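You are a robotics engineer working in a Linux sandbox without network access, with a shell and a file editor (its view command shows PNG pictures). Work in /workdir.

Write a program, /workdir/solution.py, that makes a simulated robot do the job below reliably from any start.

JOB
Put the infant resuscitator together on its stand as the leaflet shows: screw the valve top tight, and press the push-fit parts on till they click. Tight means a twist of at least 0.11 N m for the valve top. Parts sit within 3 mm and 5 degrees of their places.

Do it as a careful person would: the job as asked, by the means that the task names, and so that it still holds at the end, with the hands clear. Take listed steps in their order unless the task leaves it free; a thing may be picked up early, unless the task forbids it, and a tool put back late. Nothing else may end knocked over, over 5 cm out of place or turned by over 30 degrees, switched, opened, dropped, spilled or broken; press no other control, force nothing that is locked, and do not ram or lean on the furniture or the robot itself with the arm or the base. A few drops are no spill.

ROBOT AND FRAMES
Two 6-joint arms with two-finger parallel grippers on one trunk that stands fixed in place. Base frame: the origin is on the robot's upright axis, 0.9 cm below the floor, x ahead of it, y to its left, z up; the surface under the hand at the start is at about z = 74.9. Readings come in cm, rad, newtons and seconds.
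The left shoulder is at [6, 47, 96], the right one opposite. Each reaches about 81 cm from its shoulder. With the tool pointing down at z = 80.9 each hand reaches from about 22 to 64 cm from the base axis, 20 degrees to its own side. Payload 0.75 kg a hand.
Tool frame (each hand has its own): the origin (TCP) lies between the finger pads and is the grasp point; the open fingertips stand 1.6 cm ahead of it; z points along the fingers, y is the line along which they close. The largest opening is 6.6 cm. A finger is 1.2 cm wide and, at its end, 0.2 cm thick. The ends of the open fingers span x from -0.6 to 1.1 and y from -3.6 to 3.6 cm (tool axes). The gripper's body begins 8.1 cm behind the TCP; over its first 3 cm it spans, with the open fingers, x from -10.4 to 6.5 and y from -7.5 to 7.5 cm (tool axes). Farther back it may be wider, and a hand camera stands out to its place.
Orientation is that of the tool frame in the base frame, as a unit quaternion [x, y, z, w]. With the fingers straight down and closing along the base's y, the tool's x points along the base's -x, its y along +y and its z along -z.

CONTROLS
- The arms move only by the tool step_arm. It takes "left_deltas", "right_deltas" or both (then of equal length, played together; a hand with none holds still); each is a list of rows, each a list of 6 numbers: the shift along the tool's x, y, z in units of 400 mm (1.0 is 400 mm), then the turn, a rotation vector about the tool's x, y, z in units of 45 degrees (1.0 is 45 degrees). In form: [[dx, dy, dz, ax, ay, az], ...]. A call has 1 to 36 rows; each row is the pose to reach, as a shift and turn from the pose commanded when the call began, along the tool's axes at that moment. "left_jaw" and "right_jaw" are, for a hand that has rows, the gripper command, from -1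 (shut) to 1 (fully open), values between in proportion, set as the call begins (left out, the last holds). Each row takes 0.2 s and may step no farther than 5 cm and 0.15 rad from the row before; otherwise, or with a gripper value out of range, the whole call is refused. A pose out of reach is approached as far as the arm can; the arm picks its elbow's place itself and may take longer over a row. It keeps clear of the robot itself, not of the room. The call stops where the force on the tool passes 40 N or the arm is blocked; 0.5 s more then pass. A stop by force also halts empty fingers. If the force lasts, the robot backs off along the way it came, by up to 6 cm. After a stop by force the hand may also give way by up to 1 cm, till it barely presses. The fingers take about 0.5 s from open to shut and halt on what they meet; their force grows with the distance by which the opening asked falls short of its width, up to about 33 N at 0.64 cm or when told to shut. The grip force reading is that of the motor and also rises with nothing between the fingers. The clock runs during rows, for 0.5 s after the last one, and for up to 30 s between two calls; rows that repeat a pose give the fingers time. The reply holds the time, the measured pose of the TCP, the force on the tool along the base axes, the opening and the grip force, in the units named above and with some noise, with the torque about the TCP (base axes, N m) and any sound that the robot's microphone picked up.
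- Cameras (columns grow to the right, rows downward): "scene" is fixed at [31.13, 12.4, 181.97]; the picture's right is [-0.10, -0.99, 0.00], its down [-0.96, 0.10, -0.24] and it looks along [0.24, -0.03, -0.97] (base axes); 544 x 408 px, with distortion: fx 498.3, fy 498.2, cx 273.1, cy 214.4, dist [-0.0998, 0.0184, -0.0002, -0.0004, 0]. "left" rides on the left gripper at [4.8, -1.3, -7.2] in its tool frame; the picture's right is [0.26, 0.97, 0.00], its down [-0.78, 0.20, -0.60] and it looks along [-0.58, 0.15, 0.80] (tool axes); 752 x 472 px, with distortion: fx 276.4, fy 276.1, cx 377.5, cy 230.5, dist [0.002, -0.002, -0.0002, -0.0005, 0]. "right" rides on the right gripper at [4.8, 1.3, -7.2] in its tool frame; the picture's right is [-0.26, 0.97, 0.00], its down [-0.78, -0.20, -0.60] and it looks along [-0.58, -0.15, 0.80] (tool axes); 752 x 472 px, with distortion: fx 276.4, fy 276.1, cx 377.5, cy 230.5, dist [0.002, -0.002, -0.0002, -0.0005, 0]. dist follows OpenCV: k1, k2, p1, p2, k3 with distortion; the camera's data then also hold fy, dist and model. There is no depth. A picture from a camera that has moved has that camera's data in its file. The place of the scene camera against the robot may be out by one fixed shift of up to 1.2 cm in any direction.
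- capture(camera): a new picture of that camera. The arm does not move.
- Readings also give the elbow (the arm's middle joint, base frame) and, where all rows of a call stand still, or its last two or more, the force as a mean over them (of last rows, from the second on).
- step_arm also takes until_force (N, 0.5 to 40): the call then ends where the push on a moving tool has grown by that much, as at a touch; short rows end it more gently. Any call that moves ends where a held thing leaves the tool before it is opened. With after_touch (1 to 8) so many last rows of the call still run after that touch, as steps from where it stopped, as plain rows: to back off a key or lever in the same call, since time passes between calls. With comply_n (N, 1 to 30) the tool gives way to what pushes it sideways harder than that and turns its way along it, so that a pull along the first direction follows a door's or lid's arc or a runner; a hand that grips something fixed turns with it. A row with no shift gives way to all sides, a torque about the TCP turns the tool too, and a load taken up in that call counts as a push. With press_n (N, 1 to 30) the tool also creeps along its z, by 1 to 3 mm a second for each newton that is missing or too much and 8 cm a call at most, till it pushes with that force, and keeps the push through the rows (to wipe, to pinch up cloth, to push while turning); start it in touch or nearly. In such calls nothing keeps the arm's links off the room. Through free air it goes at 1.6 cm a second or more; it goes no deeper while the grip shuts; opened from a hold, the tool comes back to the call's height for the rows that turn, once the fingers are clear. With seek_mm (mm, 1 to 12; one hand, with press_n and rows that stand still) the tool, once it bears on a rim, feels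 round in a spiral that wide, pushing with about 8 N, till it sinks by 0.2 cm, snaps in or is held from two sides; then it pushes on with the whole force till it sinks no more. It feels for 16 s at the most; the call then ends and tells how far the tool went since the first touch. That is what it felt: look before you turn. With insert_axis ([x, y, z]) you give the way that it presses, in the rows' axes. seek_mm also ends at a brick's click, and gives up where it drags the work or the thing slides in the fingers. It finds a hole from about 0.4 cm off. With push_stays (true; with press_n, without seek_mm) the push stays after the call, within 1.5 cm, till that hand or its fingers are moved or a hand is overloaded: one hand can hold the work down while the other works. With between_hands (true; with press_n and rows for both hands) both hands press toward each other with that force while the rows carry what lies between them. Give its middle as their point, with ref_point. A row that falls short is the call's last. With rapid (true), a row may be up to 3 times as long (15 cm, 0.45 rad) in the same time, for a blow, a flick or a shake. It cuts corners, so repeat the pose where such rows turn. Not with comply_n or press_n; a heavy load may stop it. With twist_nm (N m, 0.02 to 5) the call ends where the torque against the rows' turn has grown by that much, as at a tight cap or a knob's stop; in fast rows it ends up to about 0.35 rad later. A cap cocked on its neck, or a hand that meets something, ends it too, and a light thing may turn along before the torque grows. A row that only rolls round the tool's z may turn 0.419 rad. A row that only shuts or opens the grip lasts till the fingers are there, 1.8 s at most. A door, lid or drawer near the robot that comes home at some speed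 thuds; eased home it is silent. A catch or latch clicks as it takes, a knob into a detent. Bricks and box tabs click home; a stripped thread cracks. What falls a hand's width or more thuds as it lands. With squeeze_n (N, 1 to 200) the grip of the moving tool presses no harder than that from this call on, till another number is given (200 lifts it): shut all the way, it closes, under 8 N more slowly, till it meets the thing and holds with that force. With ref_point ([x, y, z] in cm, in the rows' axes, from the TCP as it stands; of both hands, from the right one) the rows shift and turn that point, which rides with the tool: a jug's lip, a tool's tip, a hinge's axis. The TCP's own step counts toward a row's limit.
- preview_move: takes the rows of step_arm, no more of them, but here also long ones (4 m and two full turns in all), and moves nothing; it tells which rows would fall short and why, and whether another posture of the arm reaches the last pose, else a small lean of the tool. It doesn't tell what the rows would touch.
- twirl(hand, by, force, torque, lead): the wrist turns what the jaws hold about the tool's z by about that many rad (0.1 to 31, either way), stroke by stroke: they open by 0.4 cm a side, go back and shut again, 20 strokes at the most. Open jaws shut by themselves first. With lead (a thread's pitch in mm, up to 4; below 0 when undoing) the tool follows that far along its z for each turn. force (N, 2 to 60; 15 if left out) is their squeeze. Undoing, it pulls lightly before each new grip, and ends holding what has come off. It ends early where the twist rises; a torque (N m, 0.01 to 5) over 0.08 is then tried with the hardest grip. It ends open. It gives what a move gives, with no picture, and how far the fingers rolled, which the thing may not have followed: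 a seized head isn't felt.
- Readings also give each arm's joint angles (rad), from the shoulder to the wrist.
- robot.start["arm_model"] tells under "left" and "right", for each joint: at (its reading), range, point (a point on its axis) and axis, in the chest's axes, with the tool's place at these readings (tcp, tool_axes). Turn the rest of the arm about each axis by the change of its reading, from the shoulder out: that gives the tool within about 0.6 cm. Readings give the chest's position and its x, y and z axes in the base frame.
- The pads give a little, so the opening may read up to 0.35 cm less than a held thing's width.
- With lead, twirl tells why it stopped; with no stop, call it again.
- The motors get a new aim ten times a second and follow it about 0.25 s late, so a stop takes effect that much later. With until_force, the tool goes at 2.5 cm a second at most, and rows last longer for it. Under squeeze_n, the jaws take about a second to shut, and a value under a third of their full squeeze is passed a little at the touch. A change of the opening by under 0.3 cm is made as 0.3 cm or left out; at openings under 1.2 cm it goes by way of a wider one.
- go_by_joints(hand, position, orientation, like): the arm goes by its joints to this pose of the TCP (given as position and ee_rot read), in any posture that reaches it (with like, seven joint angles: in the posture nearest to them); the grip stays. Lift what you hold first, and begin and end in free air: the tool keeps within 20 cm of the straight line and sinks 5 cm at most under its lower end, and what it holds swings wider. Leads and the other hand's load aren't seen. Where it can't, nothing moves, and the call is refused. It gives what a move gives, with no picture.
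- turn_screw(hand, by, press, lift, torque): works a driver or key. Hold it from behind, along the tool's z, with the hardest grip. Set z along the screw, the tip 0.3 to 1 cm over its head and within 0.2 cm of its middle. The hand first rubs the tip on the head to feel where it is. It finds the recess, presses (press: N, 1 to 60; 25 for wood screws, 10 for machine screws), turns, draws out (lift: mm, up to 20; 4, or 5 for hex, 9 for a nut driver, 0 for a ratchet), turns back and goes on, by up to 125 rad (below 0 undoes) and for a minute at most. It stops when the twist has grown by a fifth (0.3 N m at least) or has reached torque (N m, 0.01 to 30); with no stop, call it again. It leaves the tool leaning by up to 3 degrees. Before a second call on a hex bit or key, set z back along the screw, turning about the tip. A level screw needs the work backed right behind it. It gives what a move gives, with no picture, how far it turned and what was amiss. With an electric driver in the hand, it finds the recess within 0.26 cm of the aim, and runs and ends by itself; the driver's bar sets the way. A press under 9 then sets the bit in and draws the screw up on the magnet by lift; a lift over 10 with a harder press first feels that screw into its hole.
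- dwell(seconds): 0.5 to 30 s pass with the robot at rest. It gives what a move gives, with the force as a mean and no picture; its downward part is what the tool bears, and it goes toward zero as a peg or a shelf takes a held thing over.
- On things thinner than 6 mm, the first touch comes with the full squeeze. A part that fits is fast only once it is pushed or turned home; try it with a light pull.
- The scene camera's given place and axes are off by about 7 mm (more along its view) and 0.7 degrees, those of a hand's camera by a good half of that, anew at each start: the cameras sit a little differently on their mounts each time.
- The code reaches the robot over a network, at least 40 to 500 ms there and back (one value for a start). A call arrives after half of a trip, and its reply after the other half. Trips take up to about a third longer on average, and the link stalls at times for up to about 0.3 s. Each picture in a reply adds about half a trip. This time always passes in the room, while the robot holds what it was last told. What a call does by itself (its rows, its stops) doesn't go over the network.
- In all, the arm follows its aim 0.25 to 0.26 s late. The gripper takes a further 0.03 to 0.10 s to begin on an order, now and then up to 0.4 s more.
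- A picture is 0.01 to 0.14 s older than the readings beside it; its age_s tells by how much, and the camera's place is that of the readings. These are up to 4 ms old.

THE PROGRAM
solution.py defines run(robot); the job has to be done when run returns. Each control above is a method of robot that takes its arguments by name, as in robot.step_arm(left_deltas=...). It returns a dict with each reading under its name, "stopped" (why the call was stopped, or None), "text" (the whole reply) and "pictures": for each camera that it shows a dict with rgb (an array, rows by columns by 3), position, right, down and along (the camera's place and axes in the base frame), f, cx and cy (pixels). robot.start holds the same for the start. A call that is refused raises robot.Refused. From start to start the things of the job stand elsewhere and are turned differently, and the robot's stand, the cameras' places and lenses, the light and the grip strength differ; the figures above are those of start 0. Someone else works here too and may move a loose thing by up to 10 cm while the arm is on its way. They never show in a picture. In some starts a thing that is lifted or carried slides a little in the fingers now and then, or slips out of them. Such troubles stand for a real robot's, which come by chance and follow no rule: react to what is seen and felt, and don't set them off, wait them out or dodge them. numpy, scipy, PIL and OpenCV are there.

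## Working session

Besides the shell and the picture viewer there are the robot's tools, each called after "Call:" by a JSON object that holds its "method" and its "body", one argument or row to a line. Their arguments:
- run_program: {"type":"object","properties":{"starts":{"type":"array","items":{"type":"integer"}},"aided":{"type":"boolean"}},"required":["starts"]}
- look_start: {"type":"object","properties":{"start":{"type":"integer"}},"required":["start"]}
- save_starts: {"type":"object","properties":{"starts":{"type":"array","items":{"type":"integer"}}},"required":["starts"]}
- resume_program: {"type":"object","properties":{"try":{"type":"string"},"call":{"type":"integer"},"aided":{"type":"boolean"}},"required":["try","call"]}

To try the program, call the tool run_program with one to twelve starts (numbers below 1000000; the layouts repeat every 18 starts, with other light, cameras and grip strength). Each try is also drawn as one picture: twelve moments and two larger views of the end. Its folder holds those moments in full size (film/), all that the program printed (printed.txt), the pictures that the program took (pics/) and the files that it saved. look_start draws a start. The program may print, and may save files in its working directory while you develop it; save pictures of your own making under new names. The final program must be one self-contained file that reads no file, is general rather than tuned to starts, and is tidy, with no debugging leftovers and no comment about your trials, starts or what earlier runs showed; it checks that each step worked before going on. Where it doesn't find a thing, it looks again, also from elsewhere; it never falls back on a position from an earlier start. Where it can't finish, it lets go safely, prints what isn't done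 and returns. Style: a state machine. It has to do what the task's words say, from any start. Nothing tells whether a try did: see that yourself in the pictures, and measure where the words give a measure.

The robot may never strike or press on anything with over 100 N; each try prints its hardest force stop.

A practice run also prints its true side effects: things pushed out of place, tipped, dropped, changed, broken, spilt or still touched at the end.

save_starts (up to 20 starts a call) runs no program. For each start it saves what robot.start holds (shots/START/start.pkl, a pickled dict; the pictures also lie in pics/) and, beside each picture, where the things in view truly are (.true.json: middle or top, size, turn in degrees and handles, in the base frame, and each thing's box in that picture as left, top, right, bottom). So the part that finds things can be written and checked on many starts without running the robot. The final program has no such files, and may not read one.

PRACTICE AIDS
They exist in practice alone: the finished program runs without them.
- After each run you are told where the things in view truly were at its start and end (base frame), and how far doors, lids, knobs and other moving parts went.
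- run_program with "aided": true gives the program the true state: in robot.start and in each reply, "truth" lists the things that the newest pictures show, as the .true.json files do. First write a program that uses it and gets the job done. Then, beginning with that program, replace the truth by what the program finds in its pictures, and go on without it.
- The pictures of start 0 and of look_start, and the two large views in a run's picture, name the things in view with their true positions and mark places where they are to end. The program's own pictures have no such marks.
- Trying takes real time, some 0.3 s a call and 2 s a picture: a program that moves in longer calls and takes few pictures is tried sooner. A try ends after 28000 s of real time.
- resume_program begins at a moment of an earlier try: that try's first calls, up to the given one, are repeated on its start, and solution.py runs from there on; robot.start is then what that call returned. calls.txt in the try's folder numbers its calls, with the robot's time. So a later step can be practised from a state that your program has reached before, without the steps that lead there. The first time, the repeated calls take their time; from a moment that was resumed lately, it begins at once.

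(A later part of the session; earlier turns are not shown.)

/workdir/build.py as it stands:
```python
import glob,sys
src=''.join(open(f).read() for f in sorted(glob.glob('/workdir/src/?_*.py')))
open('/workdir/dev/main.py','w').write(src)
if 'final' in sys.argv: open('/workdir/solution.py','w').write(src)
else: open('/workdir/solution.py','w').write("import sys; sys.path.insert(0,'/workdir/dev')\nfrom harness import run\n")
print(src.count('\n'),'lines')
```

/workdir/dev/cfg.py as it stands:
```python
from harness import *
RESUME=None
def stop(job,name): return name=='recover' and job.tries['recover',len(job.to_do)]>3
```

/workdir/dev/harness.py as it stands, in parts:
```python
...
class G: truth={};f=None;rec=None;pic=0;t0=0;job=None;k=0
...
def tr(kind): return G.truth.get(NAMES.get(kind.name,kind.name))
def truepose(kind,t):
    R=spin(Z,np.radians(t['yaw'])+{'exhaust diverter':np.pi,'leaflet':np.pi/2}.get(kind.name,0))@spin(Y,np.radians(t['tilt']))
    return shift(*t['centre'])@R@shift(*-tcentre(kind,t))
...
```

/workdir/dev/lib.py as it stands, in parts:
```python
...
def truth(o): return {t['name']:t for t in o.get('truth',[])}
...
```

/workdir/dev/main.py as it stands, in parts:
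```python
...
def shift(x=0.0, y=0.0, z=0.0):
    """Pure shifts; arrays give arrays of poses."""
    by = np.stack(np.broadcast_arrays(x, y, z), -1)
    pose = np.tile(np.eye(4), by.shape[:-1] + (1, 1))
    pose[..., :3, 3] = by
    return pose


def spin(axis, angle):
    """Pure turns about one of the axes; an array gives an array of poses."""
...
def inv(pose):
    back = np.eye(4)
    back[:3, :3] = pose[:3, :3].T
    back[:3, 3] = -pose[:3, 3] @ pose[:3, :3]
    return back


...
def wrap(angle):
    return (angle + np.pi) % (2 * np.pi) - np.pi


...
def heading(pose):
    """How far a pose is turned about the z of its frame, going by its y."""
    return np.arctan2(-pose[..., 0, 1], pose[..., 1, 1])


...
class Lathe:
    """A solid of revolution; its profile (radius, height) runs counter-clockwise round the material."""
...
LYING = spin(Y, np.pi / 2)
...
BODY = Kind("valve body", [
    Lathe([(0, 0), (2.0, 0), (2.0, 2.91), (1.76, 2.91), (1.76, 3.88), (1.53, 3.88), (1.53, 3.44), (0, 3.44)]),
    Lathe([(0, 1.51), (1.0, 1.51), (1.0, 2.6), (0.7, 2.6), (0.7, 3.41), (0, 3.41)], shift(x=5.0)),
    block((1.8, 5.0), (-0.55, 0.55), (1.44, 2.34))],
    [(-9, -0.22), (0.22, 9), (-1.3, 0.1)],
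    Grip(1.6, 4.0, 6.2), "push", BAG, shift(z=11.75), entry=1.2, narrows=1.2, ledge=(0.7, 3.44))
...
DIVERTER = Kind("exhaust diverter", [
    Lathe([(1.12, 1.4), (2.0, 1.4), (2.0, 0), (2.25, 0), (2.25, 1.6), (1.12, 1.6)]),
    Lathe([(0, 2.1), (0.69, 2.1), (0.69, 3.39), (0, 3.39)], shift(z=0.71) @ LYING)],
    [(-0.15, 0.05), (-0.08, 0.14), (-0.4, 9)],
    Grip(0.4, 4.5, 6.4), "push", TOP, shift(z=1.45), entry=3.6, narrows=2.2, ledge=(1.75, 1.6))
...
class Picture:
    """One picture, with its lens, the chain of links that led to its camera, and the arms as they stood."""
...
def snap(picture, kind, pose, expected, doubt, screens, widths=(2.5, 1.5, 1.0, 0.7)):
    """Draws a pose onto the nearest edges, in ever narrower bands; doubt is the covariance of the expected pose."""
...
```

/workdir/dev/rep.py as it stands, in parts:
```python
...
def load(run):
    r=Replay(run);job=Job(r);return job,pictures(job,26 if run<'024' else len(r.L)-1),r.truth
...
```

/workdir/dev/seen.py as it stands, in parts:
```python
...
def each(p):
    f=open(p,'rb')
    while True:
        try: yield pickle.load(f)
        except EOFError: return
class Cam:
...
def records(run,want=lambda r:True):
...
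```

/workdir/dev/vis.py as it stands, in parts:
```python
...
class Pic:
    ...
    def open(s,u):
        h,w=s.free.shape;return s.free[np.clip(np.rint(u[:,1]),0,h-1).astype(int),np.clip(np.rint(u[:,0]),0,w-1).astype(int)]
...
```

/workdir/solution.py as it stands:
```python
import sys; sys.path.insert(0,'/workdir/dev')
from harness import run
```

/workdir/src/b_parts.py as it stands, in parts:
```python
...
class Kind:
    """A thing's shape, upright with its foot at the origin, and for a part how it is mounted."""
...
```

```bash
cd /workdir/dev; cat seen.py; cat show.py; cat ../src/e_vision.py
```

```text
"recorded measurements"
import sys;sys.path.insert(0,'/workdir/dev')
import main,lib,pickle,glob
from main import *
np.set_printoptions(precision=2,suppress=True,linewidth=220)
KINDS={k.name:k for k in vars(main).values() if isinstance(k,Kind)}
def each(p):
    f=open(p,'rb')
    while True:
        try: yield pickle.load(f)
        except EOFError: return
class Cam:
    parent=True
    def chain(s):return ()
def records(run,want=lambda r:True):
    R=list(each(f'/workdir/runs/{run}/seen.pkl'));E=np.median([r['err'] for r in R if r['err'] is not None and r['q']>.6 and r['n']>60] or [[0,0,0]],0)
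    by=collections.defaultdict(list)
    for r in R:
        r['run']=run;r['off']=norm(r['err']-E) if r['err'] is not None else np.nan
        if want(r):by[r['n']].append(r)
    for n,name,kw,o in each(f'/workdir/runs/{run}/log.pkl'):
        if n in by:
            p=o['pictures'][by[n][0]['cam']];p['rgb']=lib.rgb(p);pic=Picture(p,Cam(),by[n][0]['white'])
            for r in by[n]:
                k=KINDS[r['kind']];r['shape']=k if r['squash'] is None else Kind(k.name,[Lathe(k.solids[0].a,r['squash'])],k.colour)
                r['scr']=[(KINDS[s].solids if isinstance(s,str) else s,e) for s,e in r['scr']]
                yield pic,r
def overlay(pic,kind,pose,screens,text,size=240):
    o=Outline(pic,kind,pose,screens,3.);cc=put(pose,kind.centre);c=pic.pixels(cc);h=max(kind.size*pic.f/max(cc[2],3)*1.15,16)
    im,M=lib.crop((255*(pic.rgb/255)**.75).astype(np.uint8),c,h,size)
    for p,w in zip(o.pixels@M[:,:2].T+M[:,2],o.weights): cv2.circle(im,tuple(int(v) for v in np.rint(p*8)),6,(255,0,255) if w>.3 else (255,255,0),-1,cv2.LINE_AA,3)
    im=im[::-1,::-1].copy();im[:14]//=3;cv2.putText(im,text,(2,11),0,.4,(255,255,255),1,cv2.LINE_AA);return im[...,::-1]
def sheet(I,n=6):
    I=list(I);n=min(n,len(I))
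    while len(I)%n:I.append(I[0]*0)
    cv2.imwrite('/workdir/view/a.png',np.vstack([np.hstack(I[i:i+n]) for i in range(0,len(I),n)]))
"show.py run first last [pattern] [max]: sheet of fit overlays"
import sys,glob,cv2,re,numpy as np
d=glob.glob(f'/workdir/runs/{sys.argv[1]}*')[0] if sys.argv[1]!='r' else '/tmp/replay'
a,b=int(sys.argv[2]),int(sys.argv[3]);pat=sys.argv[4] if len(sys.argv)>4 else '';m=int(sys.argv[5]) if len(sys.argv)>5 else 18
L=[l for l in open(d+'/log.txt') if '   see ' in l]
F=[f for f,l in zip(sorted(glob.glob(d+'/fits/*')),L) if a<=int(l.split()[0])<=b and re.search(pat,l)]
if len(F)>m: F=[F[int(i)] for i in np.linspace(0,len(F)-1,m)]
I=[cv2.imread(f) for f in F];n=min(6,len(I))
while len(I)%n:I.append(I[0]*0)
cv2.imwrite('/workdir/view/a.png',np.vstack([np.hstack(I[i:i+n]) for i in range(0,len(I),n)]))


# ---------------------------------------------------------------------------------------------
# Fitting a known shape to the edges in a picture
# ---------------------------------------------------------------------------------------------

DIRECTIONS = 12


def camera_pose(data):
    pose = shift(*data["position"])
    pose[:3, :3] = Rotation.from_matrix(np.array([data["right"], data["down"], data["along"]]).T).as_matrix()
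    return pose


def direction(normals):
    return np.rint(np.arctan2(normals[..., 1], normals[..., 0]) / np.pi * DIRECTIONS).astype(int) % DIRECTIONS


def blurred(layer, width):
    return cv2.GaussianBlur(layer, (0, 0), width)


def sample(layer, pixels):
    return cv2.remap(layer, pixels.astype(np.float32), None, cv2.INTER_LINEAR)


def tint(rgb):
    """Colours as the logarithms of red over green, of blue over green and of the brightness."""
    logs = np.log(np.clip(rgb, 0, None) + 8.0)
    return np.stack([logs[..., 0] - logs[..., 1], logs[..., 2] - logs[..., 1], logs.max(-1)], -1)


def white_of(rgb):
    """The tint that a camera gives the table and the other pale things in the room."""
    red, blue, light = tints = tint(rgb[::4, ::4]).reshape(-1, 3).T
    return np.median(tints[:, (light > np.median(light) - 0.2) & (np.abs(red) < 0.22) & (np.abs(blue + 0.1) < 0.28)], 1)


def likeness(tints, ranges):
    """1 for tints within the ranges, and ever less for those outside."""
    return np.exp(-np.square((tints - np.clip(tints, *np.transpose(ranges))) / [0.12, 0.12, 0.4]).sum(-1))


class Picture:
    """One picture, with its lens, the chain of links that led to its camera, and the arms as they stood."""

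    def __init__(self, data, camera, white):
        self.data, self.camera, self.chain, self.white, self.arms = data, camera, camera.chain(), white, []
        self.rgb = np.asarray(data["rgb"], np.float32)
        self.f = data["f"]
        self.size = np.array(self.rgb.shape[1::-1])
        self.edge_maps = None

    @property
    def pose(self):
        return locate(self.chain)[0]

    def pixels(self, points):
        """Where points, given in the camera's frame, show."""
        k1, k2, p1, p2, _ = self.data["dist"]
        depth = np.maximum(points[..., 2], 0.01)
        x, y = points[..., 0] / depth, points[..., 1] / depth
        rr = np.minimum(x * x + y * y, 3.0)
        gain = 1 + k1 * rr + k2 * rr * rr + 2 * np.clip(p1 * y + p2 * x, -0.01, 0.01)
        return np.stack([self.f * (x * gain + p2 * rr) + self.data["cx"],
                         self.data["fy"] * (y * gain + p1 * rr) + self.data["cy"]], -1)

    def inside(self, pixels):
        return ((pixels > 4) & (pixels < self.size - 5)).all(-1)

    def shows(self, points, screens):
        """Which of the points, given in the camera's frame, are in the picture and not behind a screen."""
        keep = self.inside(self.pixels(points))
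        for solids, eye in screens:
            keep[keep] = visible(put(eye, points[keep]), eye[:3, 3], solids)
        return keep

    def colours(self, pixels):
        return cv2.remap(self.rgb, pixels.astype(np.float32), None, cv2.INTER_CUBIC, borderMode=cv2.BORDER_REPLICATE)

    def tints(self, pixels):
        return tint(self.colours(pixels)) - self.white

    def has_colour(self, kind, pose, screens):
        """How well the picture has a thing's colour where it would show."""
        points = kind.skins[0][::len(kind.skins[0]) // 300 + 1]
        points = put(pose, points[visible(points, inv(pose)[:3, 3], kind.solids)])
        pixels = self.pixels(points[self.shows(points, screens)])
        if len(pixels) < 3:
            return 0.0
        return np.percentile(likeness(self.tints(pixels[None]), kind.colour), 70)

    def edges_across(self, pixels, normals, reach):
        """Along each pixel's normal: the offsets of the edges there, and how much each is to be believed."""
        offsets = np.arange(-reach - 1, reach + 1.01, 0.5)
        spots = pixels[:, None] + offsets[:, None] * normals[:, None]
        sideways = normals[:, None, ::-1] * [-1.2, 1.2]
        line = sum(self.colours(spots + k * sideways) for k in (-1, 0, 1)) / 3
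        slope = 12 * norm(line[:, 2:] - line[:, :-2], axis=2) / np.sqrt(line[:, 1:-1].mean(2).clip(0) + 30)
        left, middle, right = slope[:, :-2], slope[:, 1:-1], slope[:, 2:]
        peak = (middle > left) & (middle >= right)
        strength = middle * peak
        belief = strength ** 2 / (strength ** 2 + 100) * (0.4 + 0.6 * strength / (strength.max(1)[:, None] + 1e-6))
        return offsets[2:-2] + 0.25 * peak * (right - left) / np.maximum(2 * middle - left - right, 1e-6), belief

    def edges_by_direction(self):
        """For each of a few directions, how much of an edge each pixel has across it, from 0 to 255."""
        if self.edge_maps is None:
            smooth = blurred(self.rgb, 0.8)
            gain = 1.5 / np.sqrt(smooth.mean(2, keepdims=True) + 30)
            gx, gy = cv2.Sobel(smooth, -1, 1, 0) * gain, cv2.Sobel(smooth, -1, 0, 1) * gain
            xx, xy, yy = (gx * gx).sum(2), (gx * gy).sum(2), (gy * gy).sum(2)
            total = xx + yy + 1e-6
            strength = 255 * np.sqrt(total) / (np.sqrt(total) + 6)
            shares = (0.5 + (np.cos(t) * (xx - yy) / 2 + np.sin(t) * xy) / total
                      for t in np.linspace(0, 2 * np.pi, DIRECTIONS, endpoint=False, dtype=np.float32))
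            self.edge_maps = np.array([(cv2.pow(share, 5) * strength).astype(np.uint8) for share in shares])
        return self.edge_maps


class Outline:
    """The edges of a shape as a picture should show them, if the shape has this pose in the camera's frame.

    Screens are whatever else may hide it: pairs of solids and the camera's pose in their frame.
    """

    def __init__(self, picture, kind, pose, screens=(), spacing=2.0):
        self.picture, self.pose = picture, pose
        eye = inv(pose)[:3, 3]
        step = spacing * norm(eye - kind.centre) / picture.f
        points, ways, rim = (np.concatenate(a) for a in zip(*(solid.edges(eye, step) for solid in kind.solids)))
        keep = visible(points, eye, kind.solids)
        whole = keep.sum()
        keep[keep] = picture.shows(put(pose, points[keep]), screens)
        self.share = keep.sum() / max(whole, 1)
        self.points, rim = points[keep], rim[keep]
        self.pixels = picture.pixels(put(pose, self.points))
        self.normals = unit(picture.pixels(put(pose, self.points + 0.01 * ways[keep])) - self.pixels)[:, ::-1] * [1, -1]
        i, j = cKDTree(self.pixels).query_pairs(2.6, output_type="ndarray").T
        beside = np.abs(((self.pixels[i] - self.pixels[j]) * self.normals[i]).sum(1)) > 0.45
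        beside &= np.abs((self.normals[i] * self.normals[j]).sum(1)) > 0.9
        crowded = np.isin(np.arange(len(rim)), np.r_[i[beside], j[beside]])
        self.weights = np.where(crowded, np.where(rim, 0.4, 0.025), np.where(rim, 1.0, 0.5))
        self.enough = self.weights.sum() > 6

    def rates(self):
        """How far each point moves across its edge, in pixels, as the pose changes."""
        moved = [self.picture.pixels(put(self.pose @ change(1e-4 * six), self.points)) for six in np.eye(6)]
        return ((np.array(moved) - self.pixels) * self.normals).sum(2).T * 1e4

    def slide(self, reach):
        """How well the outline lies on edges for each shift in the picture of up to reach pixels."""
        side = 2 * reach + 1
        score = np.zeros((side, side), np.float32)
        if not self.enough:
            return score
        maps = self.picture.edges_by_direction()
        pixels = np.rint(self.pixels).astype(int)
        low, high = pixels.min(0) - reach, pixels.max(0) + reach + 1
        first, last = low.clip(0), np.minimum(high, self.picture.size)
        maps = np.pad(maps[:, first[1]:last[1], first[0]:last[0]],
                      [(0, 0)] + [(first[k] - low[k], high[k] - last[k]) for k in (1, 0)])
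        for (x, y), way, weight in zip(pixels - low - reach, direction(self.normals), self.weights.astype(np.float32)):
            score += weight * maps[way, y:y + side, x:x + side]
        return score / (255 * float(self.weights.sum()))


@dataclass
class Fit:
    """A pose in the camera's frame, the share of its edges that were found, and the equations they give."""
    pose: np.ndarray
    quality: float = 0.0
    share: float = 0.0
    info: np.ndarray = None
    pull: np.ndarray = None

    @property
    def seen(self):
        return self.quality > 0.38


def swung(picture, kind, pose, pixels):
    """The pose, swung round the camera so that the thing shows so many pixels farther on."""
    centre = put(pose, kind.centre)
    moved = centre + np.r_[pixels, 0] * centre[2] / picture.f
    return change(np.r_[0, 0, 0, np.cross(unit(centre), unit(moved))]) @ pose


def snap(picture, kind, pose, expected, doubt, screens, widths=(2.5, 1.5, 1.0, 0.7)):
    """Draws a pose onto the nearest edges, in ever narrower bands; doubt is the covariance of the expected pose."""
    prior = np.linalg.inv(doubt)
    for width in widths:
        outline = Outline(picture, kind, pose, screens)
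        if not outline.enough:
            return Fit(pose, share=outline.share)
        offsets, belief = picture.edges_across(outline.pixels, outline.normals, np.ceil(2 * width + 1))
        rates, step, rows = outline.rates(), np.zeros(6), np.arange(len(offsets))
        weights = outline.weights / outline.weights.sum()
        worth = min(outline.weights.sum() / 3, 24) / (0.5 * width) ** 2
        astray = between(expected, pose)
        for _ in range(5):
            misses = offsets - (rates @ step)[:, None]
            likely = belief * np.exp(-0.5 * (misses / width) ** 2)
            best = likely.argmax(1)
            found = weights * likely[rows, best]
            info, pull = worth * (rates.T * found) @ rates, worth * (rates.T * found) @ misses[rows, best]
            more = np.linalg.solve(info + prior / width ** 2, pull - prior / width ** 2 @ (astray + step))
            step += more
        pose = pose @ change(step)
    colour = picture.has_colour(kind, pose, screens) if kind.colour else 1.0
    return Fit(pose, colour * found.sum(), outline.share, info, pull - info @ more)


def track(picture, kind, expected, doubt, screens):
    """The best fit near an expected pose, searching as widely as the doubt about it asks for."""
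    outline = Outline(picture, kind, expected, screens, 3.0)
    if not outline.enough:
        return Fit(expected, share=outline.share)
    rates = outline.rates()
    blur = np.sqrt(((rates @ doubt) * rates).sum(1).max())
    fits = [snap(picture, kind, expected, expected, doubt, screens, (2.5, 1.5, 1.0, 0.7) if blur > 1.2 else (1.2, 0.7))]
    if not kind.round and doubt[5, 5] > 0.03 ** 2:
        turns = fits[0].pose @ spin(Z, np.arange(-1, 1.01, 0.1) * min(3 * np.sqrt(doubt[5, 5]), 0.6))
        start = max(turns, key=lambda pose: Outline(picture, kind, pose, screens, 4.0).slide(1).max())
        fits.append(snap(picture, kind, start, expected, doubt, screens, (4.0, 2.5, 1.5, 1.0, 0.7)))
    if blur > 1.5:
        reach = int(min(3 * blur + 1, 70))
        y, x = np.mgrid[-reach:reach + 1, -reach:reach + 1]
        score = blurred(outline.slide(reach), 0.8) * (1 - 0.15 * (x * x + y * y) / reach ** 2)
        for _ in range(3):
            best = np.unravel_index(score.argmax(), score.shape)
            start = swung(picture, kind, expected, [x[best], y[best]])
            fits.append(snap(picture, kind, start, expected, doubt, screens, (4.0, 2.5, 1.5, 1.0, 0.7)))
            score[np.hypot(x - x[best], y - y[best]) < 5] = 0
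            if max(fit.quality for fit in fits) > 0.6:
                break
    return max((fit for fit in fits if fit.share > 0.6 * outline.share), key=lambda fit: fit.quality,
               default=Fit(expected, share=outline.share))


def as_sighting(fit, picture, kind, chain):
    """A fit's equations, weakened by what soft edges and small faults of the shape leave in doubt."""
    radius = kind.solids[0].size
    sight = kind.centre - inv(fit.pose)[:3, 3]
    depth = sight * np.hypot(max(0.25, norm(sight) / 60) * norm(sight) / picture.f, kind.rough) / radius
    floor = np.diag([kind.rough ** 2] * 3 + [(kind.rough / kind.size) ** 2] * 3)
    floor[:3, :3] += np.outer(depth, depth)
    about = adjoint(shift(*kind.centre))
    weaken = np.linalg.inv(np.eye(6) + fit.info @ about @ floor @ about.T)
    root = np.linalg.cholesky(weaken @ fit.info + 1e-4 * np.eye(6))
    return Sighting(picture.chain, chain, fit.pose, root.T, np.linalg.solve(root, weaken @ fit.pull))
```

```bash
cd /workdir/dev; python show.py 029_start46 595 672 'exhaust' 24; cd ..; ./lg 029_start46 'see.*exhaust|STATE.*exhaust' 170
```

```text
30    see right exhaust diverter q 0.85 sh 1.00 d 40 moved [ 0.43 -0.11  0.03] err [ 0.06 -0.46 -0.46] tilt 0.0/0
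30    see right exhaust diverter q 0.79 sh 1.00 d 42 moved [ 0.06 -0.01  0.08] err [ 0.12 -0.47 -0.38] tilt 0.0/0
30    see right exhaust diverter q 0.79 sh 1.00 d 44 moved [0.02 0.11 0.12] err [ 0.14 -0.36 -0.26] tilt 0.0/0
30    see right exhaust diverter q 0.80 sh 1.00 d 46 moved [0.   0.01 0.01] err [ 0.15 -0.35 -0.25] tilt 0.0/0
30    see scene exhaust diverter q 0.84 sh 1.00 d 109 moved [-0.02 -0.01  0.09] err [ 0.13 -0.36 -0.17] tilt 0.0/0
376    see right exhaust diverter q 0.68 sh 1.00 d 29 moved [-0.19  0.14 -0.  ] err [ 0.11  0.03 -0.08] tilt 0.0/0
565    see right exhaust diverter q 0.67 sh 1.00 d 25 moved [-0.11  0.03 -0.  ] err [ 0.05  0.15 -0.11] tilt 0.0/0
600 STATE approach exhaust diverter t 1161 cpu 109
603    see right exhaust diverter q 0.77 sh 1.00 d 20 moved [ 0.12 -0.04  0.  ] err [ 0.21  0.13 -0.12] tilt 0.0/0
603 STATE pick exhaust diverter t 1174 cpu 110
605    see right exhaust diverter q 0.69 sh 1.00 d 14 moved [-0.05 -0.01  0.  ] err [ 0.17  0.13 -0.12] tilt 0.0/0
607    see right exhaust diverter q 0.63 sh 1.00 d 11 moved [-0.01 -0.    0.  ] err [ 0.16  0.13 -0.12] tilt 0.0/0
612    see right exhaust diverter q 0.57 sh 0.92 d 10 moved [-0.   -0.02 -0.01] err [ 0.24  0.19 -0.14] tilt 0.5/0
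612 STATE carry exhaust diverter t 1198 cpu 111
615 STATE align exhaust diverter t 1216 cpu 111
616    see right exhaust diverter q 0.62 sh 0.91 d 10 moved [-0.    0.01 -0.02] err [ 0.1  -0.   -0.01] tilt 0.0/1
618    see left exhaust diverter q 0.72 sh 0.64 d 21 moved [-0.    0.    0.04] err [ 0.12 -0.04  0.04] tilt 1.6/1
619    see right exhaust diverter q 0.55 sh 0.92 d 10 moved [-0.01 -0.01 -0.02] err [ 0.1  -0.02  0.03] tilt 1.1/1
621    see left exhaust diverter q 0.74 sh 0.65 d 21 moved [-0.02 -0.01  0.  ] err [0.18 0.05 0.06] tilt 0.5/1
622    see right exhaust diverter q 0.52 sh 0.92 d 10 moved [-0. -0. -0.] err [0.19 0.05 0.05] tilt 0.4/1
622 STATE insert exhaust diverter t 1222 cpu 114
631    see right exhaust diverter q 0.46 sh 0.66 d 10 moved [-0.01 -0.   -0.02] err [ 0.14  0.03 -0.02] tilt 1.0/1
632    see left exhaust diverter q 0.65 sh 0.55 d 21 moved [0.01 0.   0.02] err [0.15 0.03 0.01] tilt 0.8/1
633    see right exhaust diverter q 0.47 sh 0.66 d 10 moved [-0. -0. -0.] err [ 0.15  0.01 -0.  ] tilt 0.9/1
637    see right exhaust diverter q 0.47 sh 0.57 d 10 moved [-0.01 -0.03 -0.02] err [ 0.12 -0.05 -0.01] tilt 2.5/0
638    see left exhaust diverter q 0.64 sh 0.55 d 22 moved [0.01 0.   0.06] err [ 0.13 -0.05  0.06] tilt 2.0/0
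639    see right exhaust diverter q 0.45 sh 0.57 d 10 moved [-0. -0. -0.] err [ 0.12 -0.06  0.06] tilt 2.0/0
639 STATE push exhaust diverter t 1245 cpu 116
645 STATE release exhaust diverter t 1253 cpu 116
648 STATE check exhaust diverter t 1259 cpu 116
649    see left exhaust diverter q 0.67 sh 0.80 d 22 moved [-0.02 -0.02  0.14] err [0.12 0.02 0.07] tilt 0.6/0
650    see right exhaust diverter q 0.57 sh 0.68 d 14 moved [ 0.03 -0.03 -0.01] err [0.14 0.01 0.06] tilt 0.4/0
650 STATE press_home exhaust diverter t 1259 cpu 117
653    see right exhaust diverter q 0.50 sh 0.73 d 15 moved [ 0.01 -0.    0.  ] err [0.15 0.01 0.06] tilt 0.4/0
655    see right exhaust diverter q 0.54 sh 0.67 d 12 moved [ 0.  0. -0.] err [0.15 0.01 0.06] tilt 0.4/0
669 STATE check exhaust diverter t 1293 cpu 117
671    see right exhaust diverter q 0.47 sh 0.73 d 16 moved [-0.02 -0.01 -0.01] err [ 0.09 -0.05  0.15] tilt 0.3/0
691    see left exhaust diverter q 0.59 sh 0.76 d 20 moved [-0.    0.06 -0.07] err [ 0.13 -0.06  0.08] tilt 0.3/0
692    see left exhaust diverter q 0.61 sh 0.76 d 20 moved [-0.    0.02 -0.03] err [ 0.13 -0.05  0.06] tilt 0.4/0
693    see right exhaust diverter q 0.52 sh 0.61 d 15 moved [ 0.   -0.01 -0.  ] err [ 0.15 -0.03  0.05] tilt 0.4/0
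695    see left exhaust diverter q 0.57 sh 0.76 d 20 moved [-0.    0.   -0.01] err [ 0.15 -0.03  0.04] tilt 0.4/0
696    see right exhaust diverter q 0.53 sh 0.62 d 14 moved [ 0.  0. -0.] err [ 0.14 -0.04  0.04] tilt 0.4/0
711    see left exhaust diverter q 0.58 sh 0.75 d 20 moved [ 0.    0.02 -0.01] err [ 0.16 -0.05  0.03] tilt 0.3/0
712    see right exhaust diverter q 0.52 sh 0.60 d 13 moved [ 0.   -0.01 -0.01] err [ 0.14 -0.02  0.03] tilt 0.5/0
720    see left exhaust diverter q 0.63 sh 0.60 d 20 moved [-0.03  0.04 -0.02] err [ 0.22 -0.04  0.01] tilt 0.7/0
721    see right exhaust diverter q 0.60 sh 0.44 d 12 moved [-0.01  0.   -0.01] err [ 0.2  -0.03  0.02] tilt 0.8/0
731    see left exhaust diverter q 0.64 sh 0.60 d 20 moved [ 0.    0.01 -0.01] err [ 0.15 -0.02  0.02] tilt 0.5/0
732    see right exhaust diverter q 0.49 sh 0.40 d 17 moved [-0.  0. -0.] err [ 0.16 -0.02  0.01] tilt 0.4/0
753    see right exhaust diverter q 0.59 sh 0.16 d 20 moved [ 0.02  0.07 -0.  ] err [0.13 0.01 0.02] tilt 0.5/0
769    see left exhaust diverter q 0.62 sh 0.66 d 18 moved [ 0.03 -0.03 -0.01] err [ 0.09  0.04 -0.02] tilt 0.5/0
770    see left exhaust diverter q 0.65 sh 0.63 d 18 moved [ 0.  0. -0.] err [ 0.13 -0.01 -0.03] tilt 0.4/0
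771    see right exhaust diverter q 0.58 sh 0.42 d 14 moved [0.01 0.02 0.  ] err [ 0.12  0.   -0.03] tilt 0.3/0
773    see left exhaust diverter q 0.66 sh 0.62 d 18 moved [0. 0. 0.] err [ 0.12  0.02 -0.02] tilt 0.3/0
774    see right exhaust diverter q 0.57 sh 0.43 d 14 moved [ 0.01 -0.   -0.  ] err [ 0.12  0.01 -0.02] tilt 0.3/0
780    see left exhaust diverter q 0.65 sh 0.63 d 18 moved [ 0.    0.01 -0.  ] err [0.18 0.03 0.  ] tilt 0.4/0
781    see right exhaust diverter q 0.55 sh 0.50 d 13 moved [ 0.01 -0.   -0.01] err [ 0.18  0.02 -0.02] tilt 0.2/0
787    see left exhaust diverter q 0.66 sh 0.60 d 18 moved [-0.01  0.03  0.01] err [ 0.24 -0.03 -0.12] tilt 1.1/1
788    see right exhaust diverter q 0.59 sh 0.52 d 13 moved [ 0.  0. -0.] err [ 0.21  0.01 -0.11] tilt 1.2/1
796    see left exhaust diverter q 0.62 sh 0.56 d 18 moved [ 0.19 -0.24  0.01] err [ 0.09  0.13 -0.  ] tilt 0.4/0
797    see right exhaust diverter q 0.64 sh 0.53 d 17 moved [ 0.01 -0.01 -0.  ] err [ 0.13  0.06 -0.02] tilt 0.2/0
```

View /workdir/view/a.png

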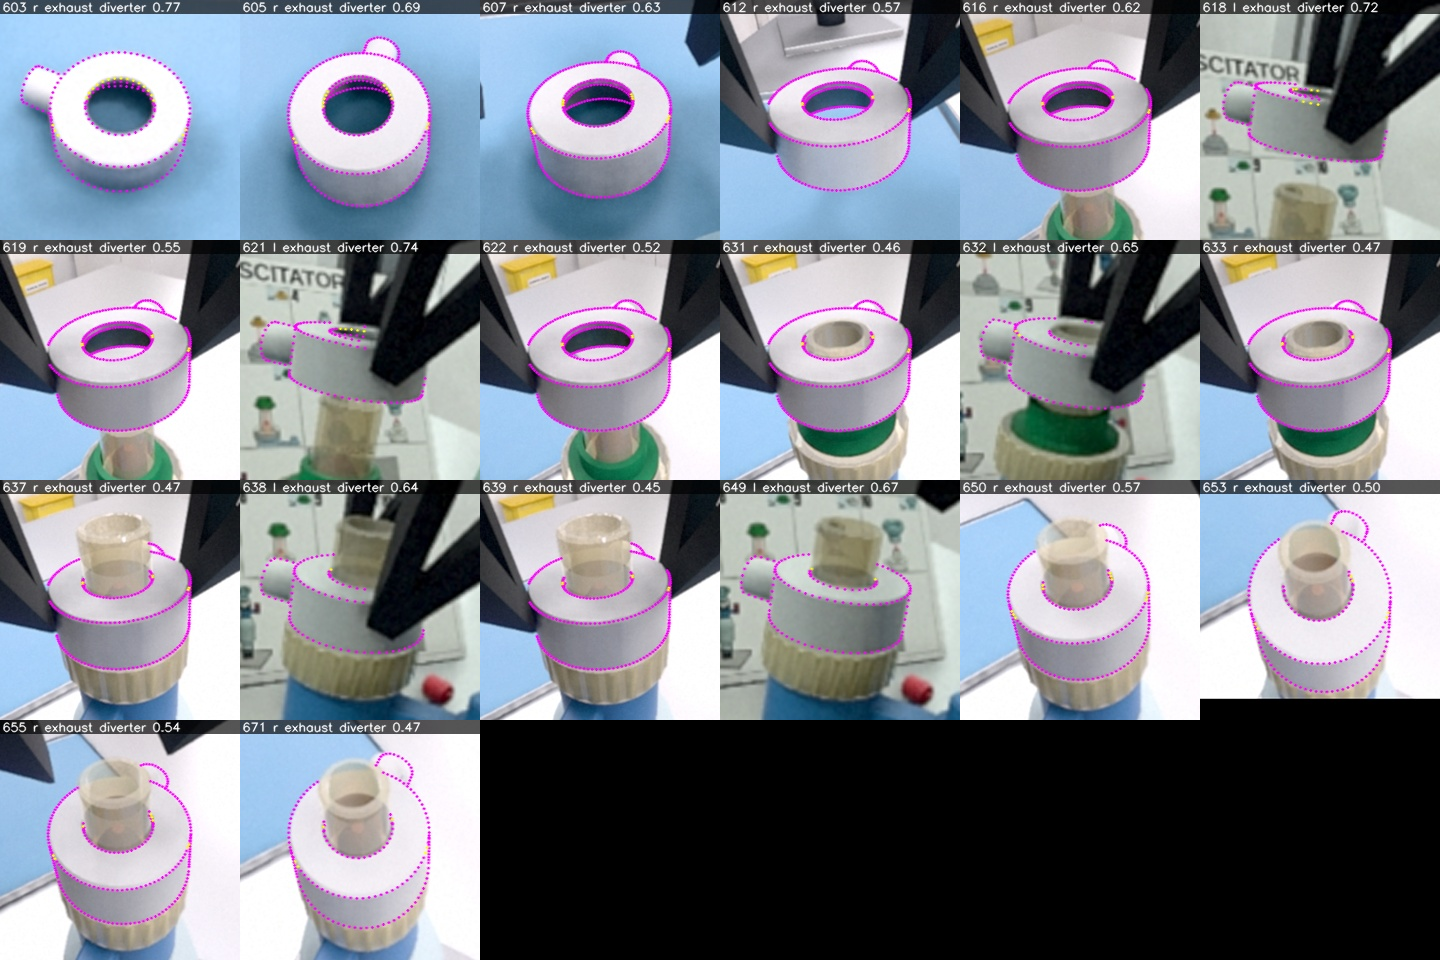

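```bash
cd /workdir/dev; cat > yaw2.py <<'E'
import sys,glob,pickle,os
from harness import *
for d in sorted(sum([glob.glob(f'/workdir/runs/{p}*') for p in sys.argv[1:]],[])):
    out=[]
    for f in sorted(glob.glob(d+'/ck/*.pkl'),key=os.path.getmtime):
        try: job,name,G.truth=pickle.load(open(f,'rb'))
        except Exception as e: continue
        if job.kind is DIVERTER and DIVERTER in job.things and name not in('approach','release') or name=='finish':
            e=[np.degrees(wrap(heading(job.things[k].pose)-heading(truepose(k,dict(tr(k),tilt=0))))) for k in (DIVERTER,BODY)]
            out.append('%s %.0f/%.0f'%(name[:5],*e)+(' (%d)'%(tr(DIVERTER)['yaw']-tr(BODY)['yaw']) if name in('insert','push','finish') else ''))
    if out:print(d[-11:],' | '.join(out))
E
python yaw2.py 029 028 027 026
```

```text
026_start36 pick 1/-0 | carry 1/-0 | put_d 1/-0 | pick 1/-0 | carry -0/-0 | align -110/-0 | inser -2/-0 (1) | push -3/0 (3) | check -3/0 | press -4/1 | check -3/1 | finis -3/0 (3)
026_start37 pick -1/7 | carry -0/7 | align 58/7 | inser -1/1 (1) | push -0/0 (1) | check -1/0
026_start38 pick 2/0 | carry 3/0 | align 170/0 | inser 3/0 (-3) | push 2/0 (-3) | check 3/0
026_start40 pick 0/-0 | carry 2/-0 | put_d 2/-0 | pick 2/-0 | carry 0/-0 | align 96/-0 | inser -1/1 (2) | push 0/0 (1) | check -1/0
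026_start43 pick -1/0 | carry -1/0 | align 1/0 | inser 7/-0 (-7) | push 7/-0 (-7) | check 7/-0 | press -1/-0 | check -1/-0
026_start44 pick 1/2 | carry -0/2 | align 91/2 | inser -1/1 (2) | push -1/1 (2) | check -1/1
029_start45 pick -1/17 | carry -1/17 | align -61/17 | inser 2/-0 (-3) | push 1/-0 (-3) | check 3/-0
029_start46 pick -0/0 | carry 0/0 | align -56/0 | inser -4/1 (5) | push -4/0 (5) | check -5/0 | press -3/1 | check -3/1 | finis -2/2 (5)
029_start48 pick 2/1 | carry 3/1 | put_d 3/1 | pick 2/1 | carry 1/1 | align 38/1 | inser -5/1 (5) | push -4/1 (5) | check -4/1 | finis -3/1 (4)
029_start49 pick 1/1 | carry 1/1 | align 134/1 | inser -6/1 (7) | push -5/0 (6) | check -6/0 | press -3/0 | check -2/0 | finis -3/-0 (4)
029_start50 pick 1/1 | carry 9/1 | align 67/1 | recov 8/0 | searc 132/0 | searc -135/0
029_start51 pick -2/-1 | carry -2/-1 | align -6/-1 | inser 5/-1 (-6) | push 5/-1 (-6) | check 5/-1 | press -2/-1 | check -2/-1
029_start52 pick -1/1 | carry -2/1 | align -41/1 | inser -8/0 (9) | push -7/0 (8) | check -8/0 | press -2/-1 | check -1/-0
029_start53 pick 2/1 | carry 2/1 | align 107/1 | inser -3/1 (4) | push -2/1 (3) | check -2/1 | finis -2/2 (4)
029_start55 pick -2/17 | carry -0/17 | align 65/17 | inser 6/-1 (-7) | push 6/-1 (-7) | check 6/-1 | press -2/-1 | check -1/-1 | finis -1/-1 (-6)
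029_start58 pick 0/0 | recov 3/0 | pick -2/0 | carry -1/0 | align -164/0 | inser -1/0 (1) | push -1/-0 (0) | check -0/-0 | finis -3/0 (2)
029_start60 pick -1/1 | carry -1/1 | align -104/1 | inser -6/-1 (5) | push -3/-1 (5) | check -6/-1
```

```bash
cd /workdir/dev; python ../build.py; cat > spout.py <<'E'
from seen import *
import os
D=[]
for run in '45 46 48 49 51 52 53 55 58 60'.split():
    run='029_start'+run
    T={}
    for n,name,kw,o in each(f'/workdir/runs/{run}/log.pkl'):
        t=lib.truth(o)
        if name=='capture' and 'valve body' in t and 'exhaust diverter' in t:T[n]=t['exhaust diverter']['yaw']-t['valve body']['yaw']
    body={};k=0
    for pic,r in records(run,lambda r:r['kind'] in('valve body','exhaust diverter') and not r['loose'] and r['n'] in T and r['q']>.45):
        if r['kind']=='valve body': body[r['n']]=r
        elif r['n'] in body and body[r['n']]['share']>.4 and r['share']>.5:
            k+=1
            if k%3==0:
                d={a:b for a,b in pic.data.items()};D.append((d,pic.white,r,body[r['n']]['pose'],T[r['n']]))
    print(run,len(D))
for d in D: d[2].pop('shape')
pickle.dump(D,open('/tmp/spout.pkl','wb'))
E
time python spout.py
cat > spout2.py <<'E'
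from seen import *
D=pickle.load(open('/tmp/spout.pkl','rb'));D=[(Picture(d,Cam(),w),r,b,t) for d,w,r,b,t in D]
def kind(h,L,R): return Kind('d',[DIVERTER.solids[0],Lathe([(0,2.1),(R,2.1),(R,L),(0,L)],shift(z=h)@LYING)],DIVERTER.colour)
def test(*p):
    k=kind(*p);E=[];Q=[];S=[]
    for pic,r,b,t in D:
        e0=wrap(heading(inv(b)@r['pose'])-np.pi-np.radians(t));start=r['pose']@spin(Z,-e0)
        f=snap(pic,k,start,start,np.diag([.05,.05,.05,.01,.01,.12])**2,r['scr'],(1.5,1,.7,.7))
        E.append(np.degrees(wrap(heading(inv(b)@f.pose)-np.pi-np.radians(t))));Q.append(f.quality);S.append(np.sign(inv(start)[1,3]))
    E=np.array(E);print(p,'rms %.1f signed %.1f q %.4f'%(np.sqrt((E**2).mean()),(E*S).mean(),np.mean(Q)),flush=True)
for p in eval(sys.argv[1]):test(*p)
E
time python spout2.py '[(.71,3.39,.69),(.76,3.39,.69),(.66,3.39,.69),(.71,3.45,.69),(.71,3.33,.69),(.71,3.39,.74),(.71,3.39,.64)]'
```

```text
2271 lines
029_start45 0
029_start46 1
029_start48 1
029_start49 1
029_start51 2
029_start52 4
029_start53 5
029_start55 5
029_start58 6
029_start60 7
(0.71, 3.39, 0.69) rms 4.4 signed -4.3 q 0.6723
(0.76, 3.39, 0.69) rms 3.0 signed -2.9 q 0.6717
(0.66, 3.39, 0.69) rms 5.9 signed -4.2 q 0.6656
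(0.71, 3.45, 0.69) rms 4.8 signed -4.6 q 0.6616
(0.71, 3.33, 0.69) rms 4.1 signed -4.0 q 0.6730
(0.71, 3.39, 0.74) rms 6.2 signed -4.0 q 0.6458
(0.71, 3.39, 0.64) rms 3.8 signed -3.6 q 0.6663
real	0m15.205s
user	0m13.977s
sys	0m1.126s

real	0m1.249s
user	0m1.340s
sys	0m0.052s
```

```bash
cd /workdir/dev; sed -i "s/if k%3==0/if 1/; s/\['share'\]>.4 and r\['share'\]>.5/['share']>.3 and r['share']>.4/; s/if name=='capture' and 'valve body' in t and 'exhaust diverter' in t:T\[n\]=t\['exhaust diverter'\]\['yaw'\]-t\['valve body'\]\['yaw'\]/A.update(t)\n        if name=='capture' and n>300:T[n]=A['exhaust diverter']['yaw']-A['valve body']['yaw']/; s/    T={}/    T={};A={}/" spout.py; python spout.py;python spout2.py '[(.71,3.39,.69),(.76,3.39,.69),(.8,3.39,.69),(.76,3.33,.69),(.8,3.33,.69),(.76,3.36,.66),(.8,3.36,.66),(.76,3.3,.69),(.71,3.33,.69),(.71,3.39,.64)]'
```

```text
029_start45 18
029_start46 30
029_start48 36
029_start49 47
029_start51 71
029_start52 95
029_start53 102
029_start55 108
029_start58 119
029_start60 130
(0.71, 3.39, 0.69) rms 3.6 signed -2.6 q 0.6668
(0.76, 3.39, 0.69) rms 2.6 signed -1.6 q 0.6665
(0.8, 3.39, 0.69) rms 1.9 signed -0.7 q 0.6631
(0.76, 3.33, 0.69) rms 2.4 signed -1.3 q 0.6703
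(0.8, 3.33, 0.69) rms 1.8 signed -0.2 q 0.6707
(0.76, 3.36, 0.66) rms 2.0 signed -1.1 q 0.6733
(0.8, 3.36, 0.66) rms 1.6 signed -0.1 q 0.6745
(0.76, 3.3, 0.69) rms 2.3 signed -1.1 q 0.6691
(0.71, 3.33, 0.69) rms 3.3 signed -2.3 q 0.6667
(0.71, 3.39, 0.64) rms 2.8 signed -2.0 q 0.6620
```

```bash
cd /workdir/dev; python spout2.py '[(.8,3.35,.65),(.8,3.35,.62),(.8,3.32,.65),(.83,3.35,.65),(.78,3.35,.65),(.8,3.35,.67)]'; grep -h -A12 'exhaust' ../shots/*/pics/*scene.true.json 2>/dev/null | head -0; python - <<'E'
import json,glob
f=glob.glob('/workdir/shots/*/**/*.true.json',recursive=True)[0]
d=json.load(open(f))
for t in (d if isinstance(d,list) else d.get('things',d)): print(str(t)[:230])
E
```

```text
(0.8, 3.35, 0.65) rms 1.5 signed 0.0 q 0.6741
(0.8, 3.35, 0.62) rms 1.7 signed 0.5 q 0.6650
(0.8, 3.32, 0.65) rms 1.4 signed 0.1 q 0.6749
(0.83, 3.35, 0.65) rms 1.8 signed 0.8 q 0.6751
(0.78, 3.35, 0.65) rms 1.5 signed -0.4 q 0.6727
(0.8, 3.35, 0.67) rms 1.5 signed -0.2 q 0.6743
{'name': 'resuscitator stand', 'centre': [52.8, -0.7, 74.8], 'size': [14.4, 14.4, 3.6], 'yaw': 103.0, 'tilt': 0, 'foot_top_z': [73.0, 76.6], 'box': [207, 182, 269, 249]}
{'name': 'intake housing', 'centre': [44.5, 35.5, 76.8], 'size': [4.4, 4.4, 6.0], 'yaw': -169.0, 'tilt': 0, 'foot_top_z': [73.8, 79.8], 'box': [148, 311, 166, 329]}
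{'name': 'intake disc', 'centre': [48.6, 21.0, 74.4], 'size': [2.8, 2.8, 1.2], 'yaw': -110.0, 'tilt': 0, 'foot_top_z': [73.8, 75.0], 'box': [188, 269, 198, 280]}
{'name': 'lip valve', 'centre': [53.7, -42.4, 74.3], 'size': [2.8, 2.8, 2.5], 'yaw': -159.0, 'tilt': 0, 'foot_top_z': [73.0, 75.5], 'box': [339, 125, 349, 133]}
{'name': 'membrane ring', 'centre': [37.5, -42.6, 74.4], 'size': [3.8, 3.8, 1.1], 'yaw': 87.0, 'tilt': 0, 'foot_top_z': [73.8, 74.9], 'box': [380, 163, 390, 168]}
{'name': 'resuscitator bag', 'centre': [52.4, 33.9, 76.9], 'size': [6.2, 6.2, 13.0], 'yaw': -173.0, 'tilt': 90, 'foot_top_z': [73.0, 80.9], 'box': [121, 270, 167, 316]}
{'name': 'valve body', 'centre': [58.7, 18.0, 75.0], 'size': [8.0, 4.0, 4.0], 'yaw': 107.0, 'tilt': 0, 'foot_top_z': [73.0, 77.0], 'box': [167, 226, 189, 253]}
{'name': 'valve top', 'centre': [37.7, -29.1, 76.3], 'size': [4.5, 4.5, 5.0], 'yaw': 175.0, 'tilt': 0, 'foot_top_z': [73.8, 78.8], 'box': [346, 181, 360, 197]}
{'name': 'exhaust diverter', 'centre': [44.8, -27.8, 74.7], 'size': [5.6, 4.5, 1.7], 'yaw': -99.0, 'tilt': 0, 'foot_top_z': [73.8, 75.5], 'box': [322, 165, 340, 182]}
{'name': 'face mask', 'centre': [36.5, -35.9, 75.8], 'size': [5.6, 5.6, 4.0], 'yaw': 159.0, 'tilt': 0, 'foot_top_z': [73.8, 77.8], 'box': [367, 172, 382, 183]}
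{'name': 'pressure limiter', 'centre': [53.1, -20.2, 74.1], 'size': [2.1, 2.1, 2.8], 'yaw': -39.0, 'tilt': 90, 'foot_top_z': [73.0, 75.1], 'box': [289, 168, 297, 179]}
{'name': 'valve parts tray', 'centre': [40.5, -33.2, 73.7], 'size': [24.0, 22.0, 1.4], 'yaw': -99.0, 'tilt': 0, 'foot_top_z': [73.0, 74.4], 'box': [302, 129, 408, 224]}
{'name': 'bag parts tray', 'centre': [48.7, 27.4, 73.7], 'size': [24.0, 22.0, 1.4], 'yaw': -108.0, 'tilt': 0, 'foot_top_z': [73.0, 74.4], 'box': [119, 238, 230, 345]}
```

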